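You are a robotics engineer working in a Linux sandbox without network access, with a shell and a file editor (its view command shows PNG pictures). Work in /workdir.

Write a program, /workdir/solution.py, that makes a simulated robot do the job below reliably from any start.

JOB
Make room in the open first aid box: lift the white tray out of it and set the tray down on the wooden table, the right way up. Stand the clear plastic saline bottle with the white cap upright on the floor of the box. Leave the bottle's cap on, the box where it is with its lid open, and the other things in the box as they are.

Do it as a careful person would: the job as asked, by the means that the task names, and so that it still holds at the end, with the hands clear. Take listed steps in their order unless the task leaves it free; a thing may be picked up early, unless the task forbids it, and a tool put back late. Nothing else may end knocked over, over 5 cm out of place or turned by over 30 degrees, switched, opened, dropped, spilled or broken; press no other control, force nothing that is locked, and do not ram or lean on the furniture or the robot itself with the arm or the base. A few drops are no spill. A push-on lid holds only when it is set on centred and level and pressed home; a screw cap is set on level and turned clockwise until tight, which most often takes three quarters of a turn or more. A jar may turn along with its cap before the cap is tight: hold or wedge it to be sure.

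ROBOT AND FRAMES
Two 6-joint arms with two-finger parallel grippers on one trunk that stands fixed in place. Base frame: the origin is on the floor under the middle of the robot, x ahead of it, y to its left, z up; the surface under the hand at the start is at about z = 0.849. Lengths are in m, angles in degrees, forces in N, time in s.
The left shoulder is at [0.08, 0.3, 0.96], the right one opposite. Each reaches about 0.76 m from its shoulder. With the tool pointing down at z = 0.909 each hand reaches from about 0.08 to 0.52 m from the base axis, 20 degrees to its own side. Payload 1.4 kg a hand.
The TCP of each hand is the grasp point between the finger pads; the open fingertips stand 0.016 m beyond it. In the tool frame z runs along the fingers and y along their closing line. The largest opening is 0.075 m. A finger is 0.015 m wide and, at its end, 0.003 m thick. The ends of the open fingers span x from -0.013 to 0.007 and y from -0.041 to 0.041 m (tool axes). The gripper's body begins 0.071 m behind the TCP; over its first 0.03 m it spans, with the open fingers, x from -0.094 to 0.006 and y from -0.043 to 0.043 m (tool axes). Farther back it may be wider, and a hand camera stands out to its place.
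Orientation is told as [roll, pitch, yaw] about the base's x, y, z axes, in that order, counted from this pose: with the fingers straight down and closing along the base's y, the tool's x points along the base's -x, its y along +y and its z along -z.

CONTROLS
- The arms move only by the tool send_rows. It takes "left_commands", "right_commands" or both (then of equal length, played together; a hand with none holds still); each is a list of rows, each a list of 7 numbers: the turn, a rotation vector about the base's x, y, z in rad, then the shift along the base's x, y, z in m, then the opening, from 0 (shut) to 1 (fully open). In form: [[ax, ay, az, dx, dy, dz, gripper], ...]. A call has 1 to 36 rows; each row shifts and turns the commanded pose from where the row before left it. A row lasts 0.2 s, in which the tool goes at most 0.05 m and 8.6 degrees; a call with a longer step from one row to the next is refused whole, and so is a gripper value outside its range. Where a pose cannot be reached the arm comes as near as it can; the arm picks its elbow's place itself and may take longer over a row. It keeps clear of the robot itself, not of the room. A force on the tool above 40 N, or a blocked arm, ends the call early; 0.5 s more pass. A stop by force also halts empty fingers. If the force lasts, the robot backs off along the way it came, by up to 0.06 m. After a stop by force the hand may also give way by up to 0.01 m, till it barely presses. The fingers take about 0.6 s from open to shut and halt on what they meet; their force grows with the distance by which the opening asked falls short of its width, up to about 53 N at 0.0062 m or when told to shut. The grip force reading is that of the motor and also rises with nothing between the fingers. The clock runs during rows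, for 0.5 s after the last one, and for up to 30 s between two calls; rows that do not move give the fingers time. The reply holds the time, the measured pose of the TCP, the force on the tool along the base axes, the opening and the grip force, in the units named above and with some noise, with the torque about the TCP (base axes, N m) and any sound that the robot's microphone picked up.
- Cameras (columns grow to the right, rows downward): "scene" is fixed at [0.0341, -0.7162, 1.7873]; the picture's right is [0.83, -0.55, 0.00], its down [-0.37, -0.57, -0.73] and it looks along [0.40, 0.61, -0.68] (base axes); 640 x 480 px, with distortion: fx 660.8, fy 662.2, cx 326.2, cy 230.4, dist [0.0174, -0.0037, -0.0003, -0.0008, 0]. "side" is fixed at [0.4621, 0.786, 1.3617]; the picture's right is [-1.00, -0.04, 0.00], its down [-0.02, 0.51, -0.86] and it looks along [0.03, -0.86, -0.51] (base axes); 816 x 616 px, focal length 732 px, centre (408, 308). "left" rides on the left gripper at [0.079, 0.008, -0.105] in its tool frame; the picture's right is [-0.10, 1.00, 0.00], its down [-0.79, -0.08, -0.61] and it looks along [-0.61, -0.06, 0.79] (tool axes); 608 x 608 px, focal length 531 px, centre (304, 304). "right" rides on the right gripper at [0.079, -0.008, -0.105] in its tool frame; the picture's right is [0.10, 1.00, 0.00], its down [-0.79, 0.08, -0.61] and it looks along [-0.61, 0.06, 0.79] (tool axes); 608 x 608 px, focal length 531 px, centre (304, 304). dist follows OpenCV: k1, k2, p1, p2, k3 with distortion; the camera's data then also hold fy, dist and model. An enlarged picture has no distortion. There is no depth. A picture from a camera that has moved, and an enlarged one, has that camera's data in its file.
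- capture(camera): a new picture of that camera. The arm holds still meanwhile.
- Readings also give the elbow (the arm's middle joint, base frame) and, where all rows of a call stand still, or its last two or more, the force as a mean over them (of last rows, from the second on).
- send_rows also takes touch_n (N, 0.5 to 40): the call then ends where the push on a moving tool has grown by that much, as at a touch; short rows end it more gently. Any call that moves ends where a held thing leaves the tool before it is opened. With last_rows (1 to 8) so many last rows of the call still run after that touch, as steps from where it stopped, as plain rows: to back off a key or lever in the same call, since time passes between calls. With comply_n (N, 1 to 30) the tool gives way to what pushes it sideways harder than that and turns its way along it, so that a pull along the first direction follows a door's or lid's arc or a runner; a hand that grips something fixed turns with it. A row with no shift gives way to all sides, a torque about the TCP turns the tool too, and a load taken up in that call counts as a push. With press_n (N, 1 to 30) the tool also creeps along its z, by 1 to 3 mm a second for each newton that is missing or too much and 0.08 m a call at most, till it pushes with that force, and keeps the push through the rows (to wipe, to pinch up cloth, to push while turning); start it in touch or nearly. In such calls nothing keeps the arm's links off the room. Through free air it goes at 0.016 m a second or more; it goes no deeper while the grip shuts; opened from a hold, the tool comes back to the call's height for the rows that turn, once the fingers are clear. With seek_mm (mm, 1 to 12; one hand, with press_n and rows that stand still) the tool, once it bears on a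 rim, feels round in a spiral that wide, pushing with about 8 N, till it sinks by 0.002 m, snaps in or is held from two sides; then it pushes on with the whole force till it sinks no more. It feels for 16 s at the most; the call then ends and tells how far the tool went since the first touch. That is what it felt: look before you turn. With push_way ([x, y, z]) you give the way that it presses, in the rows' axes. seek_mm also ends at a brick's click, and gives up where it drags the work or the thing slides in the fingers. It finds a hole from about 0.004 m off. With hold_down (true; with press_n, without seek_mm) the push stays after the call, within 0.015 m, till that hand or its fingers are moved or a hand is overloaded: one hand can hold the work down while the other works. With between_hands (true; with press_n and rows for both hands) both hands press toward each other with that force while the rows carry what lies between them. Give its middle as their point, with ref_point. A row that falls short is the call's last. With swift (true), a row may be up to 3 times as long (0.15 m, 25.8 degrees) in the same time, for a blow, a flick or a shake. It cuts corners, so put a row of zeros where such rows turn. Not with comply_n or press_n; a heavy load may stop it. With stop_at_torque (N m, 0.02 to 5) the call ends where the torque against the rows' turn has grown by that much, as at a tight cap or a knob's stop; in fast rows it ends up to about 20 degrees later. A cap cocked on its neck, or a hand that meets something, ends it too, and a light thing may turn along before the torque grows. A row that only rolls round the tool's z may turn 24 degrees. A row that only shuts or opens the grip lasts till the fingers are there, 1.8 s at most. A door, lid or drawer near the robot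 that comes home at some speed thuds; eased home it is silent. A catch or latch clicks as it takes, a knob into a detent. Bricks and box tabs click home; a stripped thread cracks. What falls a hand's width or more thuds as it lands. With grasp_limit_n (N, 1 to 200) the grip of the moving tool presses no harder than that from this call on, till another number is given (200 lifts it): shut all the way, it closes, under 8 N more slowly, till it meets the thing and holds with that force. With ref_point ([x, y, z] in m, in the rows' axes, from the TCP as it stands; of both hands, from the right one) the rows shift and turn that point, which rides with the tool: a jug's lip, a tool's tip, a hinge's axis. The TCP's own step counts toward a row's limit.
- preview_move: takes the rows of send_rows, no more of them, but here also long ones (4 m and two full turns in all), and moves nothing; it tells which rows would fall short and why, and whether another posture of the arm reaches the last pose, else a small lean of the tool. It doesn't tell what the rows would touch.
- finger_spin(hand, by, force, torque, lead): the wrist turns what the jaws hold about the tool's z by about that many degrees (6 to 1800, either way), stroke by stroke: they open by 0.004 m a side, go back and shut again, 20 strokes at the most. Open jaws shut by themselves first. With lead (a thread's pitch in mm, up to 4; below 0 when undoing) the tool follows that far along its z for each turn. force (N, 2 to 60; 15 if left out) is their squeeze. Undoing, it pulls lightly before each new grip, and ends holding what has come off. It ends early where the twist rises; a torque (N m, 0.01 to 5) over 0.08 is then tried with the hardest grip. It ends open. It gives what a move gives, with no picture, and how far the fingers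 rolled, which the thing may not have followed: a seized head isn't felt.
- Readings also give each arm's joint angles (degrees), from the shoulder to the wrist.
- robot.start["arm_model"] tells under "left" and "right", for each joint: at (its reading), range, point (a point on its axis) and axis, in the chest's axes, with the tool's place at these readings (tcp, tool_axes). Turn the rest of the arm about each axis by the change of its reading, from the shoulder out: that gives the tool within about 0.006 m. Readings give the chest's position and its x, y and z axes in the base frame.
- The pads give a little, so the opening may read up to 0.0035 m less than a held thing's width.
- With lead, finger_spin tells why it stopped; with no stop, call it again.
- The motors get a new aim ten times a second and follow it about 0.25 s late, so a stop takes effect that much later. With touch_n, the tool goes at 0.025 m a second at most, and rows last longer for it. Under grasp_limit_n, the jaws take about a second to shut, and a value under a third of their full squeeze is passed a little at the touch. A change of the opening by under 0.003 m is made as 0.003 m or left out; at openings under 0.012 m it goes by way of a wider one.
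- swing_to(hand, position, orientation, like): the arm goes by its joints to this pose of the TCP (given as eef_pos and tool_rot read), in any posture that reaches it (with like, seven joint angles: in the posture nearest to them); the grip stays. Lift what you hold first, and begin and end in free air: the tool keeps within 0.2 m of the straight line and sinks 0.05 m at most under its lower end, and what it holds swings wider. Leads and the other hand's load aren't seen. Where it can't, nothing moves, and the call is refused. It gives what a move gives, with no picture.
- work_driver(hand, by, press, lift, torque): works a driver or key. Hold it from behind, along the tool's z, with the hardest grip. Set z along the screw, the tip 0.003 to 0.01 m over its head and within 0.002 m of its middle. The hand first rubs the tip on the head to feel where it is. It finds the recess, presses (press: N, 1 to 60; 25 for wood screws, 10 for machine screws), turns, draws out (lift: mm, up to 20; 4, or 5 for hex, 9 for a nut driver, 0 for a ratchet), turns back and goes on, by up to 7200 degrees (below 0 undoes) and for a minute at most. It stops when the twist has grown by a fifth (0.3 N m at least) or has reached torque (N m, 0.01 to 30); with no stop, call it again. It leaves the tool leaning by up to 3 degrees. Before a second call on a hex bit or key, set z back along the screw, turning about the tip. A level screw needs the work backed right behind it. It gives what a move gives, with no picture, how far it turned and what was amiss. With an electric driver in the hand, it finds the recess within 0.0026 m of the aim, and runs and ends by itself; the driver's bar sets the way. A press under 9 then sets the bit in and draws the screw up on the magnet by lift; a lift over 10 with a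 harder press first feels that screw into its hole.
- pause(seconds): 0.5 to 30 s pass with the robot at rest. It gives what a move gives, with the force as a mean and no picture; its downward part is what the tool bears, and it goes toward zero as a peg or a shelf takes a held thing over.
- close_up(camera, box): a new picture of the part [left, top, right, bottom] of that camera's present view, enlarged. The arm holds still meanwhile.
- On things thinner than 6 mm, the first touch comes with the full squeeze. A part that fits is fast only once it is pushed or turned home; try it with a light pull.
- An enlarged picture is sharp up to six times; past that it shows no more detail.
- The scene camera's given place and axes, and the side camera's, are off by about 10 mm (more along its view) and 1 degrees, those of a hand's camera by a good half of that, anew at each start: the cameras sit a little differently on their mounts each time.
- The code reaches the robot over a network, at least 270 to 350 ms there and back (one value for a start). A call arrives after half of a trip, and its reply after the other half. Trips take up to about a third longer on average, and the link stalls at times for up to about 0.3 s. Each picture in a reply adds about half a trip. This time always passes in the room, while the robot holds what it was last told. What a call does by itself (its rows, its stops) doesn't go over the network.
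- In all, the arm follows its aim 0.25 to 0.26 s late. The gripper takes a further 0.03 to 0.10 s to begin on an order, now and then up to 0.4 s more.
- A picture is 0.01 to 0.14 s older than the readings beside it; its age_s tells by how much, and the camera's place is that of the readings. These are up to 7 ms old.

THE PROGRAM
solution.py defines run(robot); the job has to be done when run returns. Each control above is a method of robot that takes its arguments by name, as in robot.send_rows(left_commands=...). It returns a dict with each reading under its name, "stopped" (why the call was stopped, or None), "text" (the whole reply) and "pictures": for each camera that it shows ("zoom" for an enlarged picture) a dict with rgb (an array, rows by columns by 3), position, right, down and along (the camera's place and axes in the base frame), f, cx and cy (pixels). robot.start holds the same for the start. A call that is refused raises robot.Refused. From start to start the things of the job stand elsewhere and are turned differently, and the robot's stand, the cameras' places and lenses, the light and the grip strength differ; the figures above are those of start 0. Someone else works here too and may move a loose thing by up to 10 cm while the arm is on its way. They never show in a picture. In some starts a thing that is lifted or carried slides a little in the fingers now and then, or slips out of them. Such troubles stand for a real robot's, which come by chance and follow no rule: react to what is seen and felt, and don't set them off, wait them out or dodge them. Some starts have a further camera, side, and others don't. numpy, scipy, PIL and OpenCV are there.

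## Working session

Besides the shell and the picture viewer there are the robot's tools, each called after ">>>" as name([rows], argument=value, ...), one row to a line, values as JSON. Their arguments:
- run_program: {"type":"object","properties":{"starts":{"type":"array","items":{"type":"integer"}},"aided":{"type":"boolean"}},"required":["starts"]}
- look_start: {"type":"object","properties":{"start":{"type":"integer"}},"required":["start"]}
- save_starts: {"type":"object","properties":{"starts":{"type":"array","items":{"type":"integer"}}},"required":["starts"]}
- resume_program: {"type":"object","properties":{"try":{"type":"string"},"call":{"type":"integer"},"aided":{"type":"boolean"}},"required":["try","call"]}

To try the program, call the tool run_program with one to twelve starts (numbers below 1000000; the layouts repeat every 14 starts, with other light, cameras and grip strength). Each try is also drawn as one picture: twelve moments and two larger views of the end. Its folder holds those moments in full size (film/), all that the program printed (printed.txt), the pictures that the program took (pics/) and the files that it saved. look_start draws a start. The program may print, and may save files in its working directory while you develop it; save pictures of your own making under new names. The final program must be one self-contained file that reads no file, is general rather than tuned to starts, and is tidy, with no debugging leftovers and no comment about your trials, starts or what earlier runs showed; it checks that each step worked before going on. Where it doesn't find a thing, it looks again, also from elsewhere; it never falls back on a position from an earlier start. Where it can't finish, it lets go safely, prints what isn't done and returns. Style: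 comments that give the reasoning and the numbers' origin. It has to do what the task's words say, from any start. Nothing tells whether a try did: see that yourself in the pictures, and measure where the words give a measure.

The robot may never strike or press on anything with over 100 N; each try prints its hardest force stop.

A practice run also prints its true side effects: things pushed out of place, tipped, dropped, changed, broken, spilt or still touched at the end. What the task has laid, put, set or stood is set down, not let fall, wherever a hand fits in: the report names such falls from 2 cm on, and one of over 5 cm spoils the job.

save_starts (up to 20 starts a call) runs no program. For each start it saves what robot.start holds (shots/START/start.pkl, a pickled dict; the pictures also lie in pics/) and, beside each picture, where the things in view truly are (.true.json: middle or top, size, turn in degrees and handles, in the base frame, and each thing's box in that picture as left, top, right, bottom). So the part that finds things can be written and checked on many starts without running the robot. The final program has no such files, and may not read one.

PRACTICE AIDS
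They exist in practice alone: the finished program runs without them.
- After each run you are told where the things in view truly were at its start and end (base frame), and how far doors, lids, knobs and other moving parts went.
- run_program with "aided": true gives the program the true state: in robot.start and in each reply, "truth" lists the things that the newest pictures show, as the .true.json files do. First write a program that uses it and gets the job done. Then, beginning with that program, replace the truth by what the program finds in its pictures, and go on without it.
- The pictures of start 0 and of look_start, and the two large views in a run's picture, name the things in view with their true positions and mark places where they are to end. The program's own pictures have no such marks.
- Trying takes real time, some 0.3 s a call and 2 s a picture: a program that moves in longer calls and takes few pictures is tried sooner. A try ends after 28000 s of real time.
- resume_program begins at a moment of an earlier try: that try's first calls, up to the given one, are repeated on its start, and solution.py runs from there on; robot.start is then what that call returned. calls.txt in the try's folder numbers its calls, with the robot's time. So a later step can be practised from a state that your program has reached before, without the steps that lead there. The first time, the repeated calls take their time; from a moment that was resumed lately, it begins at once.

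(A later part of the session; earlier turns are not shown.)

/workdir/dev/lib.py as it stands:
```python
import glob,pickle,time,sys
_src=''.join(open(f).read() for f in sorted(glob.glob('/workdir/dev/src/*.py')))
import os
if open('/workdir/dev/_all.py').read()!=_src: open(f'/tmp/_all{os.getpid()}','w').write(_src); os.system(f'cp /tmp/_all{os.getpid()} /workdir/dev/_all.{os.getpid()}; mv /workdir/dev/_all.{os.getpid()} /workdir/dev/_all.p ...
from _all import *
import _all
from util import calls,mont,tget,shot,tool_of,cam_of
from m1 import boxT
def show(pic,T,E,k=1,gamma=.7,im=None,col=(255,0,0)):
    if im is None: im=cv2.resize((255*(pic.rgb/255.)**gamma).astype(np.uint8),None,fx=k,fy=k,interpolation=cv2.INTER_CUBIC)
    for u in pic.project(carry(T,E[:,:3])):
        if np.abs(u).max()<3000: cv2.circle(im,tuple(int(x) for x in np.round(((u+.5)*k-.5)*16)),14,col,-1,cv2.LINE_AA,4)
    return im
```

>>> run_program(starts=[0,3,4,6,37,46], aided=true)

```text
start 0: the program ran to its end; ended at 274 s after 117 calls; force stops 0; side effects: none; picture: runs/016_start0/film.png
truly, at the start (base frame, m): white tray middle [0.567, 0.308, 0.957], turned -87.0 degrees; wooden table top [0.73, -0.15, 0.849], turned -87.0 degrees; clear saline bottle middle [0.564, -0.026, 0.918], turned -137.0 degrees; first aid box top [0.57, 0.243, 0.852], turned -87.0 degrees; green balm jar middle [0.536, 0.256, 0.877], turned -67.0 degrees; balm jar lid middle [0.536, 0.256, 0.899], turned -67.0 degrees; first aid box middle [0.573, 0.243, 0.912], turned -87.0 degrees; dark green carton middle [0.597, 0.266, 0.883], turned -86.0 degrees; white tape cover middle [0.644, -0.135, 0.863], turned -67.0 degrees; tape spool middle [0.644, -0.135, 0.863], turned -67.0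 degrees; light blue carton middle [0.595, 0.222, 0.885], turned -86.0 degrees; gauze packet middle [0.727, -0.249, 0.854]; clear saline bottle cap middle [0.564, -0.026, 0.982], turned -137.0 degrees; bandage roll middle [0.739, -0.156, 0.862]; short bandage roll middle [0.783, -0.121, 0.862]; white tape cover middle [0.776, -0.08, 0.863], turned -137.0 degrees
truly, at the end (base frame, m): white tray middle [0.492, -0.126, 0.865], turned -150.0 degrees; wooden table top [0.73, -0.15, 0.849], turned -87.0 degrees; clear saline bottle middle [0.568, 0.315, 0.921], turned -101.0 degrees; clear saline bottle cap middle [0.568, 0.315, 0.985], turned -101.0 degrees; balm jar lid middle [0.536, 0.256, 0.899], turned -67.0 degrees; green balm jar middle [0.536, 0.256, 0.877], turned -67.0 degrees; first aid box middle [0.573, 0.243, 0.912], turned -87.0 degrees; dark green carton middle [0.597, 0.266, 0.883], turned -86.0 degrees; light blue carton middle [0.596, 0.222, 0.885], turned -86.0 degrees
truly, parts that move: first aid box lid turns from 0 (shut) to 115 (open) degrees: 115 at the start, 115 to 115 on the way, 115 at the end; red carrying handle turns from 0 (shut) to 90 (open) degrees: 0 at the start, 0 to 0.2 on the way, 0.2 at the end; red latch turns from 0 (shut) to 80 (open) degrees: -20 at the start, -20 to -20 on the way, -20 at the end
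touch 0.006 10.4 [6.1 0.8 5.5] 1.4
touch 0.006 3.9 [ 3.  -1.8 -2. ] 0.7
touch 0.01 7.7 [ 6.5 -3.9 -2.2] 1.5
Done: the tray is on the table and the bottle stands in the box.
calls 118 real 337s cpu 48s

start 3: the program ran to its end; ended at 301 s after 124 calls; force stops 0; side effects: none; picture: runs/016_start3/film.png
truly, at the start (base frame, m): white tray middle [0.552, 0.187, 0.967], turned -95.0 degrees; wooden table top [0.653, -0.254, 0.859], turned -95.0 degrees; clear saline bottle middle [0.489, -0.222, 0.928], turned -78.0 degrees; clear saline bottle cap middle [0.489, -0.222, 0.992], turned -78.0 degrees; green balm jar middle [0.514, 0.14, 0.887], turned -75.0 degrees; balm jar lid middle [0.514, 0.14, 0.909], turned -75.0 degrees; white tape cover middle [0.57, -0.227, 0.873], turned -75.0 degrees; tape spool middle [0.57, -0.227, 0.873], turned -75.0 degrees; first aid box middle [0.55, 0.122, 0.922], turned -95.0 degrees; dark green carton middle [0.576, 0.142, 0.893], turned -94.0 degrees; light blue carton middle [0.569, 0.098, 0.895], turned -94.0 degrees; gauze packet middle [0.636, -0.351, 0.864]; bandage roll middle [0.662, -0.261, 0.871]; short bandage roll middle [0.71, -0.233, 0.872]; white tape cover middle [0.709, -0.191, 0.873], turned -145.0 degrees; tape spool middle [0.709, -0.191, 0.873], turned -145.0 degrees
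truly, at the end (base frame, m): white tray middle [0.431, -0.087, 0.875], turned -109.0 degrees; wooden table top [0.653, -0.254, 0.859], turned -95.0 degrees; clear saline bottle middle [0.551, 0.196, 0.931], turned -39.0 degrees; first aid box top [0.546, 0.123, 0.862], turned -95.0 degrees; clear saline bottle cap middle [0.551, 0.196, 0.995], turned -39.0 degrees; balm jar lid middle [0.514, 0.14, 0.909], turned -75.0 degrees; green balm jar middle [0.514, 0.14, 0.887], turned -75.0 degrees; white tape cover middle [0.57, -0.227, 0.873], turned -75.0 degrees; tape spool middle [0.57, -0.227, 0.873], turned -75.0 degrees; first aid box middle [0.55, 0.123, 0.922], turned -95.0 degrees; dark green carton middle [0.576, 0.142, 0.893], turned -94.0 degrees; light blue carton middle [0.569, 0.098, 0.895], turned -94.0 degrees; gauze packet middle [0.636, -0.351, 0.864]
truly, parts that move: first aid box lid turns from 0 (shut) to 115 (open) degrees: 115 at the start, 115 to 115 on the way, 115 at the end; red carrying handle turns from 0 (shut) to 90 (open) degrees: 0 at the start, 0 to 0.1 on the way, 0.1 at the end; red latch turns from 0 (shut) to 80 (open) degrees: -20 at the start, -20 to -20 on the way, -20 at the end
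Trouble: the left arm can't reach.
touch 0.006 11.4 [2.2 0.2 5.5] 2.8
touch 0.006 6.4 [ 2.8 -2.8  1.1] 1.2
Done: the tray is on the table and the bottle stands in the box.
calls 125 real 358s cpu 50s

start 4: the program ran to its end; ended at 400 s after 156 calls; force stops 0; side effects: none; picture: runs/016_start4/film.png
truly, at the start (base frame, m): white tray middle [0.544, 0.188, 0.956], turned -83.0 degrees; wooden table top [0.736, -0.245, 0.849], turned -83.0 degrees; clear saline bottle middle [0.508, -0.185, 0.918], turned -155.0 degrees; clear saline bottle cap middle [0.508, -0.185, 0.981], turned -155.0 degrees; white tape cover middle [0.649, -0.236, 0.862], turned -63.0 degrees; tape spool middle [0.649, -0.236, 0.862], turned -63.0 degrees; green balm jar middle [0.516, 0.135, 0.877], turned -63.0 degrees; balm jar lid middle [0.516, 0.135, 0.899], turned -63.0 degrees; first aid box middle [0.554, 0.124, 0.912], turned -83.0 degrees; dark green carton middle [0.577, 0.149, 0.883], turned -82.0 degrees; light blue carton middle [0.578, 0.104, 0.885], turned -82.0 degrees; gauze packet middle [0.739, -0.344, 0.854]; bandage roll middle [0.746, -0.25, 0.861]; short bandage roll middle [0.787, -0.212, 0.861]; white tape cover middle [0.777, -0.172, 0.862], turned -133.0 degrees; tape spool middle [0.777, -0.172, 0.862], turned -133.0 degrees
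truly, at the end (base frame, m): white tray middle [0.447, -0.099, 0.864], turned -160.0 degrees; wooden table top [0.736, -0.245, 0.849], turned -83.0 degrees; clear saline bottle middle [0.541, 0.191, 0.921], turned -110.0 degrees; clear saline bottle cap middle [0.541, 0.191, 0.984], turned -110.0 degrees; balm jar lid middle [0.516, 0.135, 0.899], turned -63.0 degrees; green balm jar middle [0.516, 0.135, 0.877], turned -63.0 degrees; first aid box middle [0.554, 0.124, 0.912], turned -83.0 degrees; dark green carton middle [0.577, 0.149, 0.883], turned -82.0 degrees; light blue carton middle [0.578, 0.104, 0.885], turned -82.0 degrees
truly, parts that move: first aid box lid turns from 0 (shut) to 115 (open) degrees: 115 at the start, 115 to 115 on the way, 115 at the end; red carrying handle turns from 0 (shut) to 90 (open) degrees: 0 at the start, 0 to 0.1 on the way, 0.1 at the end; red latch turns from 0 (shut) to 80 (open) degrees: -20 at the start, -20 to -20 on the way, -20 at the end
touch 0.006 9.3 [7.9 2.6 4.1] 0.8
Trouble: stopped in row 9 (left hand): the held thing left the tool; the commanded pose is now the measured one.
Trouble: something is in the left hand's way.
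touch 0.006 8.0 [ 2.7 -3.7  2.2] 1.0
Done: the tray is on the table and the bottle stands in the box.
calls 157 real 436s cpu 63s

start 6: the program ran to its end; ended at 258 s after 111 calls; force stops 0; side effects: none; picture: runs/016_start6/film.png
truly, at the start (base frame, m): white tray middle [0.608, 0.163, 0.948], turned -90.0 degrees; wooden table top [0.7, -0.161, 0.841], turned -90.0 degrees; clear saline bottle middle [0.462, -0.062, 0.91], turned -35.0 degrees; first aid box top [0.608, 0.098, 0.844], turned -90.0 degrees; balm jar lid middle [0.575, 0.112, 0.891], turned -70.0 degrees; green balm jar middle [0.575, 0.112, 0.869], turned -70.0 degrees; clear saline bottle cap middle [0.462, -0.062, 0.973], turned -35.0 degrees; white tape cover middle [0.615, -0.142, 0.854], turned -70.0 degrees; tape spool middle [0.615, -0.142, 0.854], turned -70.0 degrees; first aid box middle [0.611, 0.098, 0.904], turned -90.0 degrees; dark green carton middle [0.636, 0.119, 0.875], turned -89.0 degrees; gauze packet middle [0.692, -0.259, 0.846]; light blue carton middle [0.633, 0.075, 0.877], turned -89.0 degrees; bandage roll middle [0.709, -0.167, 0.853]; short bandage roll middle [0.755, -0.134, 0.853]; white tape cover middle [0.75, -0.093, 0.854], turned -140.0 degrees
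truly, at the end (base frame, m): white tray middle [0.543, 0.35, 0.856], turned -100.0 degrees; wooden table top [0.7, -0.161, 0.841], turned -90.0 degrees; clear saline bottle middle [0.606, 0.173, 0.913], turned -6.0 degrees; first aid box top [0.608, 0.098, 0.844], turned -90.0 degrees; clear saline bottle cap middle [0.606, 0.173, 0.976], turned -6.0 degrees; balm jar lid middle [0.575, 0.112, 0.891], turned -70.0 degrees; green balm jar middle [0.575, 0.112, 0.869], turned -70.0 degrees
truly, parts that move: first aid box lid turns from 0 (shut) to 115 (open) degrees: 115 at the start, 115 to 115 on the way, 115 at the end; red carrying handle turns from 0 (shut) to 90 (open) degrees: 0 at the start, 0 to 0.1 on the way, 0.1 at the end; red latch turns from 0 (shut) to 80 (open) degrees: -20 at the start, -20 to -20 on the way, -20 at the end
touch 0.006 6.4 [2.3 1.3 1.1] 0.9
touch 0.006 5.0 [ 2.4 -1.8 -1. ] 0.6
Done: the tray is on the table and the bottle stands in the box.
calls 112 real 308s cpu 48s

start 37: the program ran to its end; ended at 341 s after 141 calls; force stops 0; side effects: none; picture: runs/016_start37/film.png
truly, at the start (base frame, m): white tray middle [0.552, 0.311, 0.963], turned -90.0 degrees; wooden table top [0.693, -0.192, 0.855], turned -90.0 degrees; clear saline bottle middle [0.379, -0.021, 0.924], turned 143.0 degrees; first aid box top [0.552, 0.246, 0.858], turned -90.0 degrees; green balm jar middle [0.518, 0.261, 0.883], turned -70.0 degrees; balm jar lid middle [0.518, 0.261, 0.905], turned -70.0 degrees; white tape cover middle [0.608, -0.173, 0.869], turned -70.0 degrees; tape spool middle [0.608, -0.173, 0.869], turned -70.0 degrees; first aid box middle [0.555, 0.246, 0.918], turned -90.0 degrees; dark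 green carton middle [0.58, 0.268, 0.889], turned -89.0 degrees; light blue carton middle [0.576, 0.224, 0.891], turned -89.0 degrees; gauze packet middle [0.685, -0.291, 0.86]; clear saline bottle cap middle [0.379, -0.021, 0.988], turned 143.0 degrees; bandage roll middle [0.702, -0.198, 0.868]; short bandage roll middle [0.747, -0.166, 0.868]; white tape cover middle [0.742, -0.125, 0.869], turned -140.0 degrees
truly, at the end (base frame, m): white tray middle [0.643, 0.007, 0.871], turned -122.0 degrees; wooden table top [0.693, -0.192, 0.855], turned -90.0 degrees; clear saline bottle middle [0.544, 0.32, 0.927], turned -168.0 degrees; first aid box top [0.553, 0.246, 0.858], turned -90.0 degrees; clear saline bottle cap middle [0.544, 0.32, 0.991], turned -168.0 degrees; balm jar lid middle [0.519, 0.261, 0.905], turned -70.0 degrees; green balm jar middle [0.519, 0.261, 0.883], turned -70.0 degrees; first aid box middle [0.556, 0.246, 0.918], turned -90.0 degrees; dark green carton middle [0.58, 0.268, 0.889], turned -89.0 degrees; light blue carton middle [0.577, 0.224, 0.891], turned -89.0 degrees; white tape cover middle [0.608, -0.173, 0.869], turned -70.0 degrees; tape spool middle [0.608, -0.173, 0.869], turned -70.0 degrees; first aid box lid middle [0.708, 0.247, 1.048], turned to 115.0 degrees (shut 0.0, open 115.0)
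truly, parts that move: first aid box lid turns from 0 (shut) to 115 (open) degrees: 115 at the start, 115 to 115 on the way, 115 at the end; red carrying handle turns from 0 (shut) to 90 (open) degrees: 0 at the start, 0 to 0.1 on the way, 0.1 at the end; red latch turns from 0 (shut) to 80 (open) degrees: -20 at the start, -20 to -20 on the way, -20 at the end
touch 0.006 -1.9 [-6.2  0.7 -8.5] 10.0
touch 0.01 1.4 [-4.3  0.6 -9.7] 9.0
touch 0.014 6.0 [-0.5  0.5 -8. ] 7.2
touch 0.018 10.8 [ 3.8 -0.1 -6.2] 5.3
touch 0.006 4.9 [ 1.3 -2.9 -1. ] 0.9
Done: the tray is on the table and the bottle stands in the box.
calls 142 real 403s cpu 62s

start 46: the program ran to its end; ended at 283 s after 118 calls; force stops 0; side effects: none; picture: runs/016_start46/film.png
truly, at the start (base frame, m): white tray middle [0.544, 0.188, 0.965], turned -83.0 degrees; wooden table top [0.736, -0.245, 0.857], turned -83.0 degrees; clear saline bottle middle [0.508, -0.185, 0.926], turned -155.0 degrees; clear saline bottle cap middle [0.508, -0.185, 0.99], turned -155.0 degrees; white tape cover middle [0.649, -0.236, 0.871], turned -63.0 degrees; tape spool middle [0.649, -0.236, 0.871], turned -63.0 degrees; green balm jar middle [0.516, 0.135, 0.885], turned -63.0 degrees; balm jar lid middle [0.516, 0.135, 0.907], turned -63.0 degrees; first aid box middle [0.554, 0.124, 0.92], turned -83.0 degrees; dark green carton middle [0.577, 0.149, 0.891], turned -82.0 degrees; light blue carton middle [0.578, 0.104, 0.893], turned -82.0 degrees; gauze packet middle [0.739, -0.344, 0.862]; bandage roll middle [0.746, -0.25, 0.869]; short bandage roll middle [0.787, -0.212, 0.87]; white tape cover middle [0.777, -0.172, 0.871], turned -133.0 degrees; tape spool middle [0.777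, -0.172, 0.871], turned -133.0 degrees
truly, at the end (base frame, m): white tray middle [0.652, -0.108, 0.873], turned -111.0 degrees; wooden table top [0.736, -0.245, 0.857], turned -83.0 degrees; clear saline bottle middle [0.539, 0.194, 0.929], turned -119.0 degrees; clear saline bottle cap middle [0.539, 0.194, 0.993], turned -119.0 degrees; balm jar lid middle [0.517, 0.135, 0.907], turned -63.0 degrees; green balm jar middle [0.517, 0.135, 0.885], turned -63.0 degrees; first aid box middle [0.555, 0.124, 0.92], turned -83.0 degrees; dark green carton middle [0.577, 0.149, 0.891], turned -82.0 degrees; light blue carton middle [0.578, 0.105, 0.893], turned -82.0 degrees
truly, parts that move: first aid box lid turns from 0 (shut) to 115 (open) degrees: 115 at the start, 115 to 115 on the way, 115 at the end; red carrying handle turns from 0 (shut) to 90 (open) degrees: 0 at the start, 0 to 0.1 on the way, 0.1 at the end; red latch turns from 0 (shut) to 80 (open) degrees: -20 at the start, -20 to -20 on the way, -20 at the end
touch 0.006 5.9 [8.7 3.6 1. ] 1.3
touch 0.006 4.5 [ 1.4 -1.5 -1.1] 0.5
Done: the tray is on the table and the bottle stands in the box.
calls 119 real 347s cpu 46s
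```

```bash
cd /workdir/runs; f(){ grep -v "close_up\|capture\|box@table\|bottle@table" | cut -c1-205; }; echo == 3; grep -B14 -A10 "PRINT Trouble" 016_start3/log.txt | f; grep PLAN 016_start3/log.txt | cut -c1-200; echo == 4; grep -B16 -A3 "PRINT Trouble: some" 016_start4/log.txt | f
```

```text
== 3
   route [0. 0.] [-11.   -1.8] 0.1s
[46] send_rows travel left n=29 t=138.9 F=[-4.1, 5.7, -1.7] gap=0.0021 gf=21.5 
     miss [ 0.7  0.5  0.2 -3.1  2.1 -3.5] q [ 57.  53.  40.  58. 114.  29.] trim [-0.3 -0.3  0.2  0.6 -0.5  2.6] at [ 405.  -141.1  940.9]
   sight#24 left tray@left +0.04 q=0.31 rel [-1.9 -3.2 -0.8 -0.3 -1.5 -5.2] now [425.8 -83.6 909.9] yaw -20.6 tilt 2.8 tcp [  2.2 -61.8  29.5] lean 34
   sight#25 scene tray@left +0.20 q=0.52 rel [ 1.8  1.5  0.2  1.  -2.2 -1.9] now [426.8 -84.9 906.6] yaw -20.8 tilt 1.1 tcp [  1.  -61.7  31.4] lean 35
[52] send_rows straight left n=4 t=145.5 F=[-3.2, 4.3, -1.3] gap=0.0021 gf=21.1 
     miss [-0.6 -0.3  0.1  1.5 -1.3  4.5] q [ 56.  60.  24.  68. 112.  29.] trim [ 0.1 -0.1  0.1 -0.5  0.3 -0.6] at [ 411.4 -144.5  952.6]
PRINT Trouble: the left arm can't reach.
[53] send_rows rise left n=21 t=150.7 F=[-0.5, 1.9, -1.7] gap=0.002 gf=21.3 
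     miss [ 0.1  0.1  0.2  1.5  0.4 -1.6] q [ 56.  38.  32.  53. 114.  28.] trim [ 0.1 -0.1 -0.  -1.5  0.   0.5] at [ 414.2 -144.  1148.3]
   sight#28 left tray@left +0.07 q=0.37 rel [-1.3  2.7  0.2 -7.  -0.6 -2.3] now [ 440.4 -100.1 1099.9] yaw -16.9 tilt 27.1 tcp [  6.3 -61.8  32.7] lean 38
   sight#29 scene tray@left +0.17 q=0.40 rel [ 0.6 -0.5  0.2  0.9 -0.8 -4. ] now [ 442.4 -102.2 1095.7] yaw -16.5 tilt 27.1 tcp [  5.3 -61.8  33.7] lean 37
   route [0. 0.] [0. 0.] 0.1s
[56] send_rows travel left n=15 t=156.8 F=[0.6, -3.1, 0.6] gap=0.0021 gf=21.4 
     miss [ 0.6 -0.  -0.5 -0.5 -1.1 -0.6] q [ 57.  59.  28.  64. 114.  28.] trim [-0.3 -0.1  0.3 -1.2  0.8  1. ] at [ 413.4 -145.9  948.1]
PLAN tray places=104 ('left', 36, array([ -0. , -62.4,  23.5]), 'table', array([430., -85.,   0.]), -20, 0.06) 0.3s errors [ 0.3 -0.5  0.3  0.5  0.4 -0.4] [ 0.3  0.5 -0.1  0.8  0.7 -2.2]
PLAN bottle places=10 ('left', 70, array([ -0.,  -0., 129.]), 'box', array([-6., 72.,  3.]), 0, 0.145) 2.8s errors [-0.   0.1  0.2 -0.1 -0.4 -0.8] [ 0.3  0.8 -0.   0.5  1.1 -1.9]
== 4
     miss [ 0.5  0.4  0.1 -1.3  1.1 -2. ] q [48. 45. 58. 13. 90.  0.] trim [-0.4 -0.4 -0.2 -1.3 -0.7  3.2] at [ 502.  -185.8 1008.1]
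[96] send_rows straight left n=3 t=262.4 F=[2.4, -3.3, -0.5] gap=0.052 gf=0.1 
     miss [ 0.2  0.4 -0.1 -0.8  0.5 -2.5] q [48. 45. 58. 12. 90.  0.] trim [-0.6 -0.6 -0.2 -0.8 -1.1  4.9] at [ 502.4 -185.7 1007.7]
[97] send_rows straight left n=6 t=264.3 F=[-1.5, 1.6, 0.1] gap=0.052 gf=0.0 
     miss [-0.3 -0.2 -0.   0.2 -0.4  2.6] q [48. 45. 64.  5. 90.  0.] trim [-0.4 -0.5 -0.2 -0.9 -0.8  3.1] at [ 503.3 -186.7  982.8]
[98] send_rows straight left n=3 t=265.7 F=[-2.1, 3.3, -1.3] gap=0.052 gf=0.1 
     miss [-0.2 -0.  -0.1 -1.2 -0.6 -1.1] q [48. 45. 65.  5. 90.  0.] trim [-0.2 -0.5 -0.1 -0.  -0.4  3.9] at [ 501.9 -186.9  979.1]
[100] send_rows fingers<pick<_pick left n=4 t=269.7 F=[1.9, -1.9, -0.9] gap=0.0274 gf=17.3 
[101] send_rows straight left n=14 t=272.4 F=[-3.2, 3.1, -1.5] gap=0.0161 gf=0.1 STOP stopped in row 9 (left hand): the held thing left the tool; the commanded pose is now the measured one
PRINT Trouble: stopped in row 9 (left hand): the held thing left the tool; the commanded pose is now the measured one.
[102] send_rows fingers<let_go<get_clear<step left n=4 t=274.2 F=[1.9, -2.4, 1.3] gap=0.034 gf=0.1 
[103] send_rows rise left n=21 t=279.2 F=[1.9, -1.6, 0.0] gap=0.034 gf=0.0 
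PRINT Trouble: something is in the left hand's way.
   route [0. 0.] [0. 0.] 0.1s
[104] send_rows travel left n=25 t=285.1 F=[0.3, -1.2, 2.1] gap=0.034 gf=0.1 
     miss [ -0.4   3.   -0.3  -4.7   0.5 -24.5] q [ -1. -51. 124.  55.  89.  -1.] trim [ 0.3 -2.1  0.2  3.3 -0.4 15. ] at [ 254.5  300.4 1071.5]
```

```bash
cd /workdir/runs; f(){ grep -v "close_up\|capture\|box@table\|bottle@table" | cut -c1-205; }; echo == 37; n=$(grep -n "PLAN tray" 016_start37/log.txt | head -1 | cut -d: -f1); m=$(grep -n "touch 0.018" 016_start37/log.txt | head -1 | cut -d: -f1);  sed -n "$n,${m}p" 016_start37/log.txt | f | grep -v send_rows | cut -c1-175 | awk 'NR<200' | grep -v "adopt\.\.\." | head -70
```

```text
== 37
PLAN tray places=1429 ('left', 48, array([-12. , -62.4,  23.5]), 'table', array([630.,   5.,   0.]), -30, 0.06) 1.1s errors [ 0.1 -0.   0.3  2.1 -0.4 -0.3] [-0.2  0.1  0.2  2.
   route [0. 0.] [0. 0.] 0.1s
     miss [ 0.   0.4 -0.  -1.1  1.5 -2.5] q [ 8. 12. 90. 30. 96.  5.] trim [-0.  -0.3  0.   0.8 -1.   1.7] at [ 532.2  248.6 1032.9]
   sight#22 left tray@box -0.03 q=0.15 rel [ 0. -0. -0.  0.  0.  0.] now [545.4 309.8 952.5] yaw 0.2 tilt 0.7
   sight#23 left tray@box -0.04 q=0.13 rel [ 0. -0. -0.  0.  0.  0.] now [545.4 309.8 952.5] yaw 0.2 tilt 0.7
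   sight#24 scene tray@box +0.04 q=0.27 rel [-0.  -0.  -0.  -0.  -0.4  0.3] now [545.4 309.8 952.5] yaw 0.2 tilt 0.7
     miss [-0.   0.3  0.1  1.7  0.8 -0.9] q [ 8. 13. 96. 24. 97.  5.] trim [ 0.  -0.5 -0.  -0.4 -1.6  2.3] at [ 535.2  247.9 1004.5]
   sight#25 left tray@box +0.01 q=0.22 rel [ 0.  -0.3  0.2 -0.7 -0.7 -0.2] now [544.5 310.  953.3] yaw 0.3 tilt 0.8
     miss [-0.1  0.1  0.1  1.   0.6 -2. ] q [  8.  13. 102.  17.  97.   5.] trim [ 0.  -0.6 -0.1 -1.1 -2.   3.7] at [533.6 247.8 974.1]
     miss [-0.   0.2 -0.   0.5 -0.2 -2.7] q [  8.  13. 102.  17.  97.   5.] trim [ 0.1 -0.8 -0.1 -1.5 -1.8  5.6] at [533.1 247.1 973.4]
     miss [ 0.   0.5 -0.  -0.5 -0.1 -3.5] q [  8.  13. 102.  17.  97.   5.] trim [ 0.1 -1.1 -0.1 -1.2 -1.8  8. ] at [532.1 247.2 972.7]
     miss [-0.1 -0.1 -0.1  0.  -1.   0.2] q [  8.  13. 102.  17.  97.   5.] trim [ 0.1 -1.1  0.  -1.2 -1.1  7.9] at [532.6 246.3 976.4]
   sight#26 left tray@box +0.02 q=0.28 rel [-0.1  0.  -0.  -0.  -0.3 -0.4] now [544.6 309.9 953.1] yaw 0.2 tilt 0.8
     miss [-0.2 -1.  -0.1  0.4 -1.1  8.6] q [ 9. 11. 88. 31. 98.  5.] trim [ 0.3 -0.4  0.1 -1.5 -0.3  1.8] at [ 534.   241.  1051.5]
   sight#27 left tray@left +0.07 q=0.42 rel [-2.5  0.1  0.5 -0.8 -1.8  2.1] now [ 545.2  301.9 1023.3] yaw 0.6 tilt 2.7 tcp [-11.1 -62.2  26.1] lean 49
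   sight#28 scene tray@left +0.11 q=0.47 rel [-0.4 -0.4 -0.3  2.  -1.4  0.8] now [ 547.1  300.8 1023.9] yaw 0.3 tilt 3.3 tcp [-11.8 -62.1  26. ] lean 49
   route [  0. -12.] [-22.   0.] 0.5s
     miss [-0.3 -0.5 -0.2  0.3 -1.3  7.1] q [35. 51. 48. 31. 96.  0.] trim [ 0.5 -0.   0.2 -1.7  0.6 -3.2] at [589.  -44.3 952.5]
   sight#29 left tray@left +0.03 q=0.30 rel [-0.2  0.   0.1 -0.4 -0.2  0.1] now [630.4   3.3 926.8] yaw -30.1 tilt 0.6 tcp [-11.6 -62.   25.7] lean 49
   sight#30 left tray@left +0.03 q=0.32 rel [-1.3  0.5  0.4 -2.4 -0.7  0.3] now [629.1   3.8 926.9] yaw -29.8 tilt 1.1 tcp [-10.6 -62.   24.7] lean 49
   sight#31 left tray@left +0.04 q=0.50 rel [ -0.5  13.   -0.1 -16.6   0.    0. ] now [617.8  11.8 921. ] yaw -30.2 tilt 11.1 tcp [ -2.8 -62.8  31.7] lean 60
   sight#32 left tray@left +0.02 q=0.33 rel [-1.5  8.   0.3 -5.9 -1.2  1.2] now [625.7   6.  923.3] yaw -29.3 tilt 8.5 tcp [-11.6 -62.1  27.2] lean 58
   sight#33 left tray@left +0.03 q=0.33 rel [-1.5 -1.7  0.2 -1.5 -0.6 -0.2] now [629.1   4.1 926.9] yaw -29.5 tilt 1.1 tcp [-10.8 -62.2  24.7] lean 49
   sight#34 left tray@left +0.02 q=0.43 rel [ -1.3  16.3  -0.  -10.7  -0.6   4.7] now [620.6   9.1 932.6] yaw -29.2 tilt 19.8 tcp [ -8.2 -62.1  17.5] lean 69
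   sight#35 left tray@left +0.07 q=0.56 rel [-2.1  0.9  0.  -0.3 -1.4 -2.1] now [629.7   3.8 920.4] yaw -29.0 tilt 4.1 tcp [-14.5 -62.3  30.1] lean 53
   adopt ['left', 'scene'] tray True [0.58, 0.57, 0.56, 0.56, 0.55, 0.55] 2.9s ('left', array([629.7,   3.8, 920.4]), 4)
     miss [ 0.   0.5  0.3 -0.3  1.4 -2. ] q [35. 52. 46. 34. 96. -1.] trim [ 0.4 -0.4 -0.  -1.5 -0.3 -1.8] at [588.5 -42.5 954.2]
     miss [  0.7   0.8   0.1  -1.4   0.4 -11.7] q [35. 53. 57. 22. 96. -1.] trim [-0.  -0.9 -0.1 -0.5 -0.6  6.4] at [587.3 -43.4 896.5]
     miss [ 0.6  0.5  0.  -0.3  2.3 -6. ] q [35. 53. 57. 23. 96. -1.] trim [-0.5 -1.3 -0.1 -0.3 -2.2 10.6] at [588.4 -41.6 902.2]
     miss [ 0.1 -0.  -0.1  0.1  0.2 -0.5] q [35. 52. 57. 22. 96. -1.] trim [-0.6 -1.3 -0.1 -0.4 -2.4 11. ] at [588.8 -43.6 907.6]
   sight#38 left tray@left +0.03 q=0.35 rel [ 0.7 -3.5 -0.1 -3.2  0.7  6.6] now [628.2   6.5 883.4] yaw -29.8 tilt 1.5 tcp [ -9.7 -62.7  25. ] lean 50
   sight#39 left tray@left +0.04 q=0.34 rel [-1.9 -0.9  0.1 -1.4 -1.1  2.9] now [629.9   4.9 883. ] yaw -30.0 tilt 0.3 tcp [-11.2 -62.5  24.8] lean 49
   sight#40 left tray@left +0.02 q=0.34 rel [-1.5 11.6  0.2 -9.7 -1.1  2.5] now [623.5   9.5 877.1] yaw -29.5 tilt 11.7 tcp [-10.2 -62.7  30.3] lean 60
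   sight#41 left tray@left +0.04 q=0.34 rel [-2.1 -3.8 -0.2 -0.4 -1.   2.6] now [630.    5.2 883. ] yaw -29.7 tilt 0.3 tcp [-11.5 -62.7  24.9] lean 49
   sight#42 left tray@left +0.05 q=0.61 rel [-2.   3.7  0.1 -2.7 -1.4 -1.1] now [628.5   6.8 874.2] yaw -29.1 tilt 7.1 tcp [-14.2 -62.8  32.8] lean 56
   sight#43 left tray@left +0.02 q=0.42 rel [ -2.   16.7  -0.1 -11.4  -1.1   3.1] now [619.6  11.2 885. ] yaw -28.2 tilt 24.0 tcp [-10.4 -62.5  21.1] lean 73
   sight#44 left tray@left +0.07 q=0.56 rel [ 0.1 -1.   0.   0.8  0.   1.2] now [629.6   5.3 867.6] yaw -28.9 tilt 11.8 tcp [-20.  -62.1  37.4] lean 61
   adopt ['left', 'scene'] tray True [0.61, 0.56, 0.56, 0.56, 0.54, 0.54] 2.6s ('left', array([629.6,   5.3, 867.6]), 12)
     miss [-0.6 -0.8 -0.   1.5 -1.3  7.5] q [35. 52. 52. 26. 96. -1.] trim [-0.1 -0.7 -0.1 -1.4 -1.4  5.7] at [591.5 -46.7 933.5]
     miss [-0.2 -0.4 -0.1 -0.3 -1.   6. ] q [35. 52. 52. 27. 96. -1.] trim [-0.  -0.4 -0.  -1.2 -0.7  1.4] at [589.6 -46.3 932. ]
     miss [-0.1 -0.1  0.1 -0.1  0.1  4.1] q [35. 52. 52. 27. 96. -1.] trim [ 0.  -0.3 -0.1 -1.2 -0.8 -1.4] at [589.8 -45.2 930.1]
     miss [-0.  -0.   0.1 -0.   0.1 -3.3] q [35. 52. 54. 25. 96. -1.] trim [ 0.  -0.3 -0.1 -1.2 -0.9  0.9] at [589.9 -45.3 920.7]
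     miss [ 0.5  0.7  0.1 -2.2  1.6 -6.4] q [35. 53. 56. 23. 96. -1.] trim [ 0.  -0.3 -0.1 -1.2 -0.9  0.9] at [587.7 -43.8 901.6]
     miss [ 0.2  0.2  0.2  1.6 -0.5 -2. ] q [35. 51. 63. 18. 96. -1.] trim [ 0.  -0.3 -0.1 -1.2 -0.9  0.9] at [583.8 -39.7 889.7]
   sight#45 left tray@left +0.07 q=0.56 rel [ 0.  -1.7 -0.1  0.5  0.   1.6] now [625.    8.7 851. ] yaw -28.9 tilt 10.0 tcp [-19.3 -62.1  36.4] lean 59
   sight#46 left tray@left +0.03 q=0.44 rel [  0.3  15.9  -0.3 -20.6   0.7   0.2] now [611.   19.2 856.6] yaw -30.0 tilt 15.0 tcp [ -3.  -63.5  35.7] lean 64
   sight#47 left tray@left +0.03 q=0.41 rel [ -0.5  13.4   0.3 -12.7  -0.5   3.8] now [617.7  14.8 854.8] yaw -29.4 tilt 12.2 tcp [-10.3 -63.1  35.5] lean 61
   sight#48 left tray@left +0.03 q=0.42 rel [ -0.    8.   -0.  -10.2   0.2  -1.2] now [618.2  14.7 856.5] yaw -29.1 tilt 11.0 tcp [-10.  -63.2  34.2] lean 60
   sight#49 left tray@left +0.04 q=0.34 rel [-2.3 -4.  -0.2 -2.2 -1.8 13.5] now [625.4   8.7 865.1] yaw -29.5 tilt 1.2 tcp [-12.  -62.6  25.2] lean 48
   sight#50 left tray@left +0.07 q=0.57 rel [ 0.1 -0.7  0.   0.2  0.   1. ] now [625.4   8.5 849.2] yaw -28.8 tilt 10.8 tcp [-20.7 -62.   37.9] lean 60
   sight#51 left tray@left +0.07 q=0.56 rel [ 0.1 -1.1  0.1  0.6 -0.   1.6] now [624.7   8.9 845.1] yaw -28.7 tilt 14.2 tcp [-23.3 -61.8  41. ] lean 63
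   adopt ['left', 'scene'] tray False [0.57, 0.56, 0.56, 0.55, 0.54, 0.53] 2.0s False
PRINT touch 0.006 -1.9 [-6.2  0.7 -8.5] 10.0
     miss [ 0.3  0.3  0.3 -0.6  1.7 -1.4] q [35. 52. 58. 21. 96. -1.] trim [ 0.  -0.3 -0.1 -1.2 -0.9  0.9] at [588.3 -42.8 899.1]
     miss [-0.3 -0.5  0.3  2.5 -1.2  2.3] q [35. 51. 64. 16. 96. -1.] trim [ 0.  -0.3 -0.1 -1.2 -0.9  0.9] at [585.1 -40.7 888.9]
   sight#52 left tray@left +0.07 q=0.58 rel [ 0.  -0.2  0.  -0.2  0.1  0.6] now [626.6   7.7 849.8] yaw -28.9 tilt 9.0 tcp [-19.  -62.2  36. ] lean 59
   sight#53 left tray@left +0.04 q=0.34 rel [-1.8  0.   0.2 -3.2 -1.3  7.2] now [626.2   7.7 863.4] yaw -29.9 tilt 1.0 tcp [-11.3 -62.5  24.7] lean 49
   sight#54 left tray@left +0.03 q=0.35 rel [-2.   5.8  0.6 -1.2 -2.1  3.3] now [626.7   7.  860. ] yaw -28.8 tilt 7.9 tcp [-17.4 -61.8  25.8] lean 57
   sight#55 left tray@left +0.05 q=0.51 rel [ -0.6  16.9  -0.1 -19.7  -0.1   2.1] now [613.3  17.7 852.4] yaw -29.6 tilt 15.7 tcp [ -5.7 -63.6  37.2] lean 65
   sight#56 left tray@left +0.03 q=0.36 rel [-2.4  8.4  0.5 -2.5 -2.7  5.9] now [626.    7.6 857. ] yaw -28.6 tilt 10.4 tcp [-18.5 -61.9  28.2] lean 60
   sight#57 left tray@left +0.07 q=0.58 rel [ 0.  -0.5  0.   0.   0.   0.7] now [626.3   7.9 849.2] yaw -28.9 tilt 10.1 tcp [-19.5 -62.   36.5] lean 60
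   sight#58 left tray@left +0.07 q=0.58 rel [ 0.  -1.   0.1  0.4 -0.1  1.4] now [625.7   8.2 845.3] yaw -28.7 tilt 13.3 tcp [-21.9 -61.8  39.5] lean 63
   adopt ['left', 'scene'] tray False [0.58, 0.58, 0.58, 0.58, 0.56, 0.55] 1.9s False
PRINT touch 0.01 1.4 [-4.3  0.6 -9.7] 9.0
     miss [ 0.3  0.4  0.2 -1.4  1.9 -2.1] q [35. 53. 59. 20. 96. -1.] trim [ 0.  -0.3 -0.1 -1.2 -0.9  0.9] at [587.6 -42.7 893.6]
     miss [-0.9 -1.2 -0.   4.3 -3.4  5.8] q [35. 51. 64. 14. 95. -1.] trim [ 0.  -0.3 -0.1 -1.2 -0.9  0.9] at [587.2 -43.1 887.9]
   sight#59 left tray@left +0.07 q=0.58 rel [ 0.  -0.8 -0.  -0.4  0.1  1.5] now [629.9   5.7 851.4] yaw -29.2 tilt 7.2 tcp [-18.1 -62.3  34.7] lean 58
   sight#60 left tray@left +0.07 q=0.58 rel [-2.3  5.8  0.3 -3.2 -1.9  0.7] now [629.4   5.7 857.2] yaw -29.8 tilt 3.8 tcp [-14.6 -62.3  29.9] lean 54
   sight#61 left tray@left +0.07 q=0.58 rel [-2.2  3.9  0.2 -2.1 -1.8 -0.6] now [629.5   6.2 856.4] yaw -29.4 tilt 4.6 tcp [-15.3 -62.5  30.8] lean 55
   sight#62 left tray@left +0.07 q=0.58 rel [-2.5  8.2  0.4 -3.5 -2.5  4.2] now [629.4   5.9 855. ] yaw -29.6 tilt 5.6 tcp [-15.9 -62.3  31.9] lean 56
```

```bash
cd /workdir/dev && export OMP_NUM_THREADS=1 OPENBLAS_NUM_THREADS=1; python3 sv.py 016_start37 27 29 35 44 22 28
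```

```text
(no output)
```

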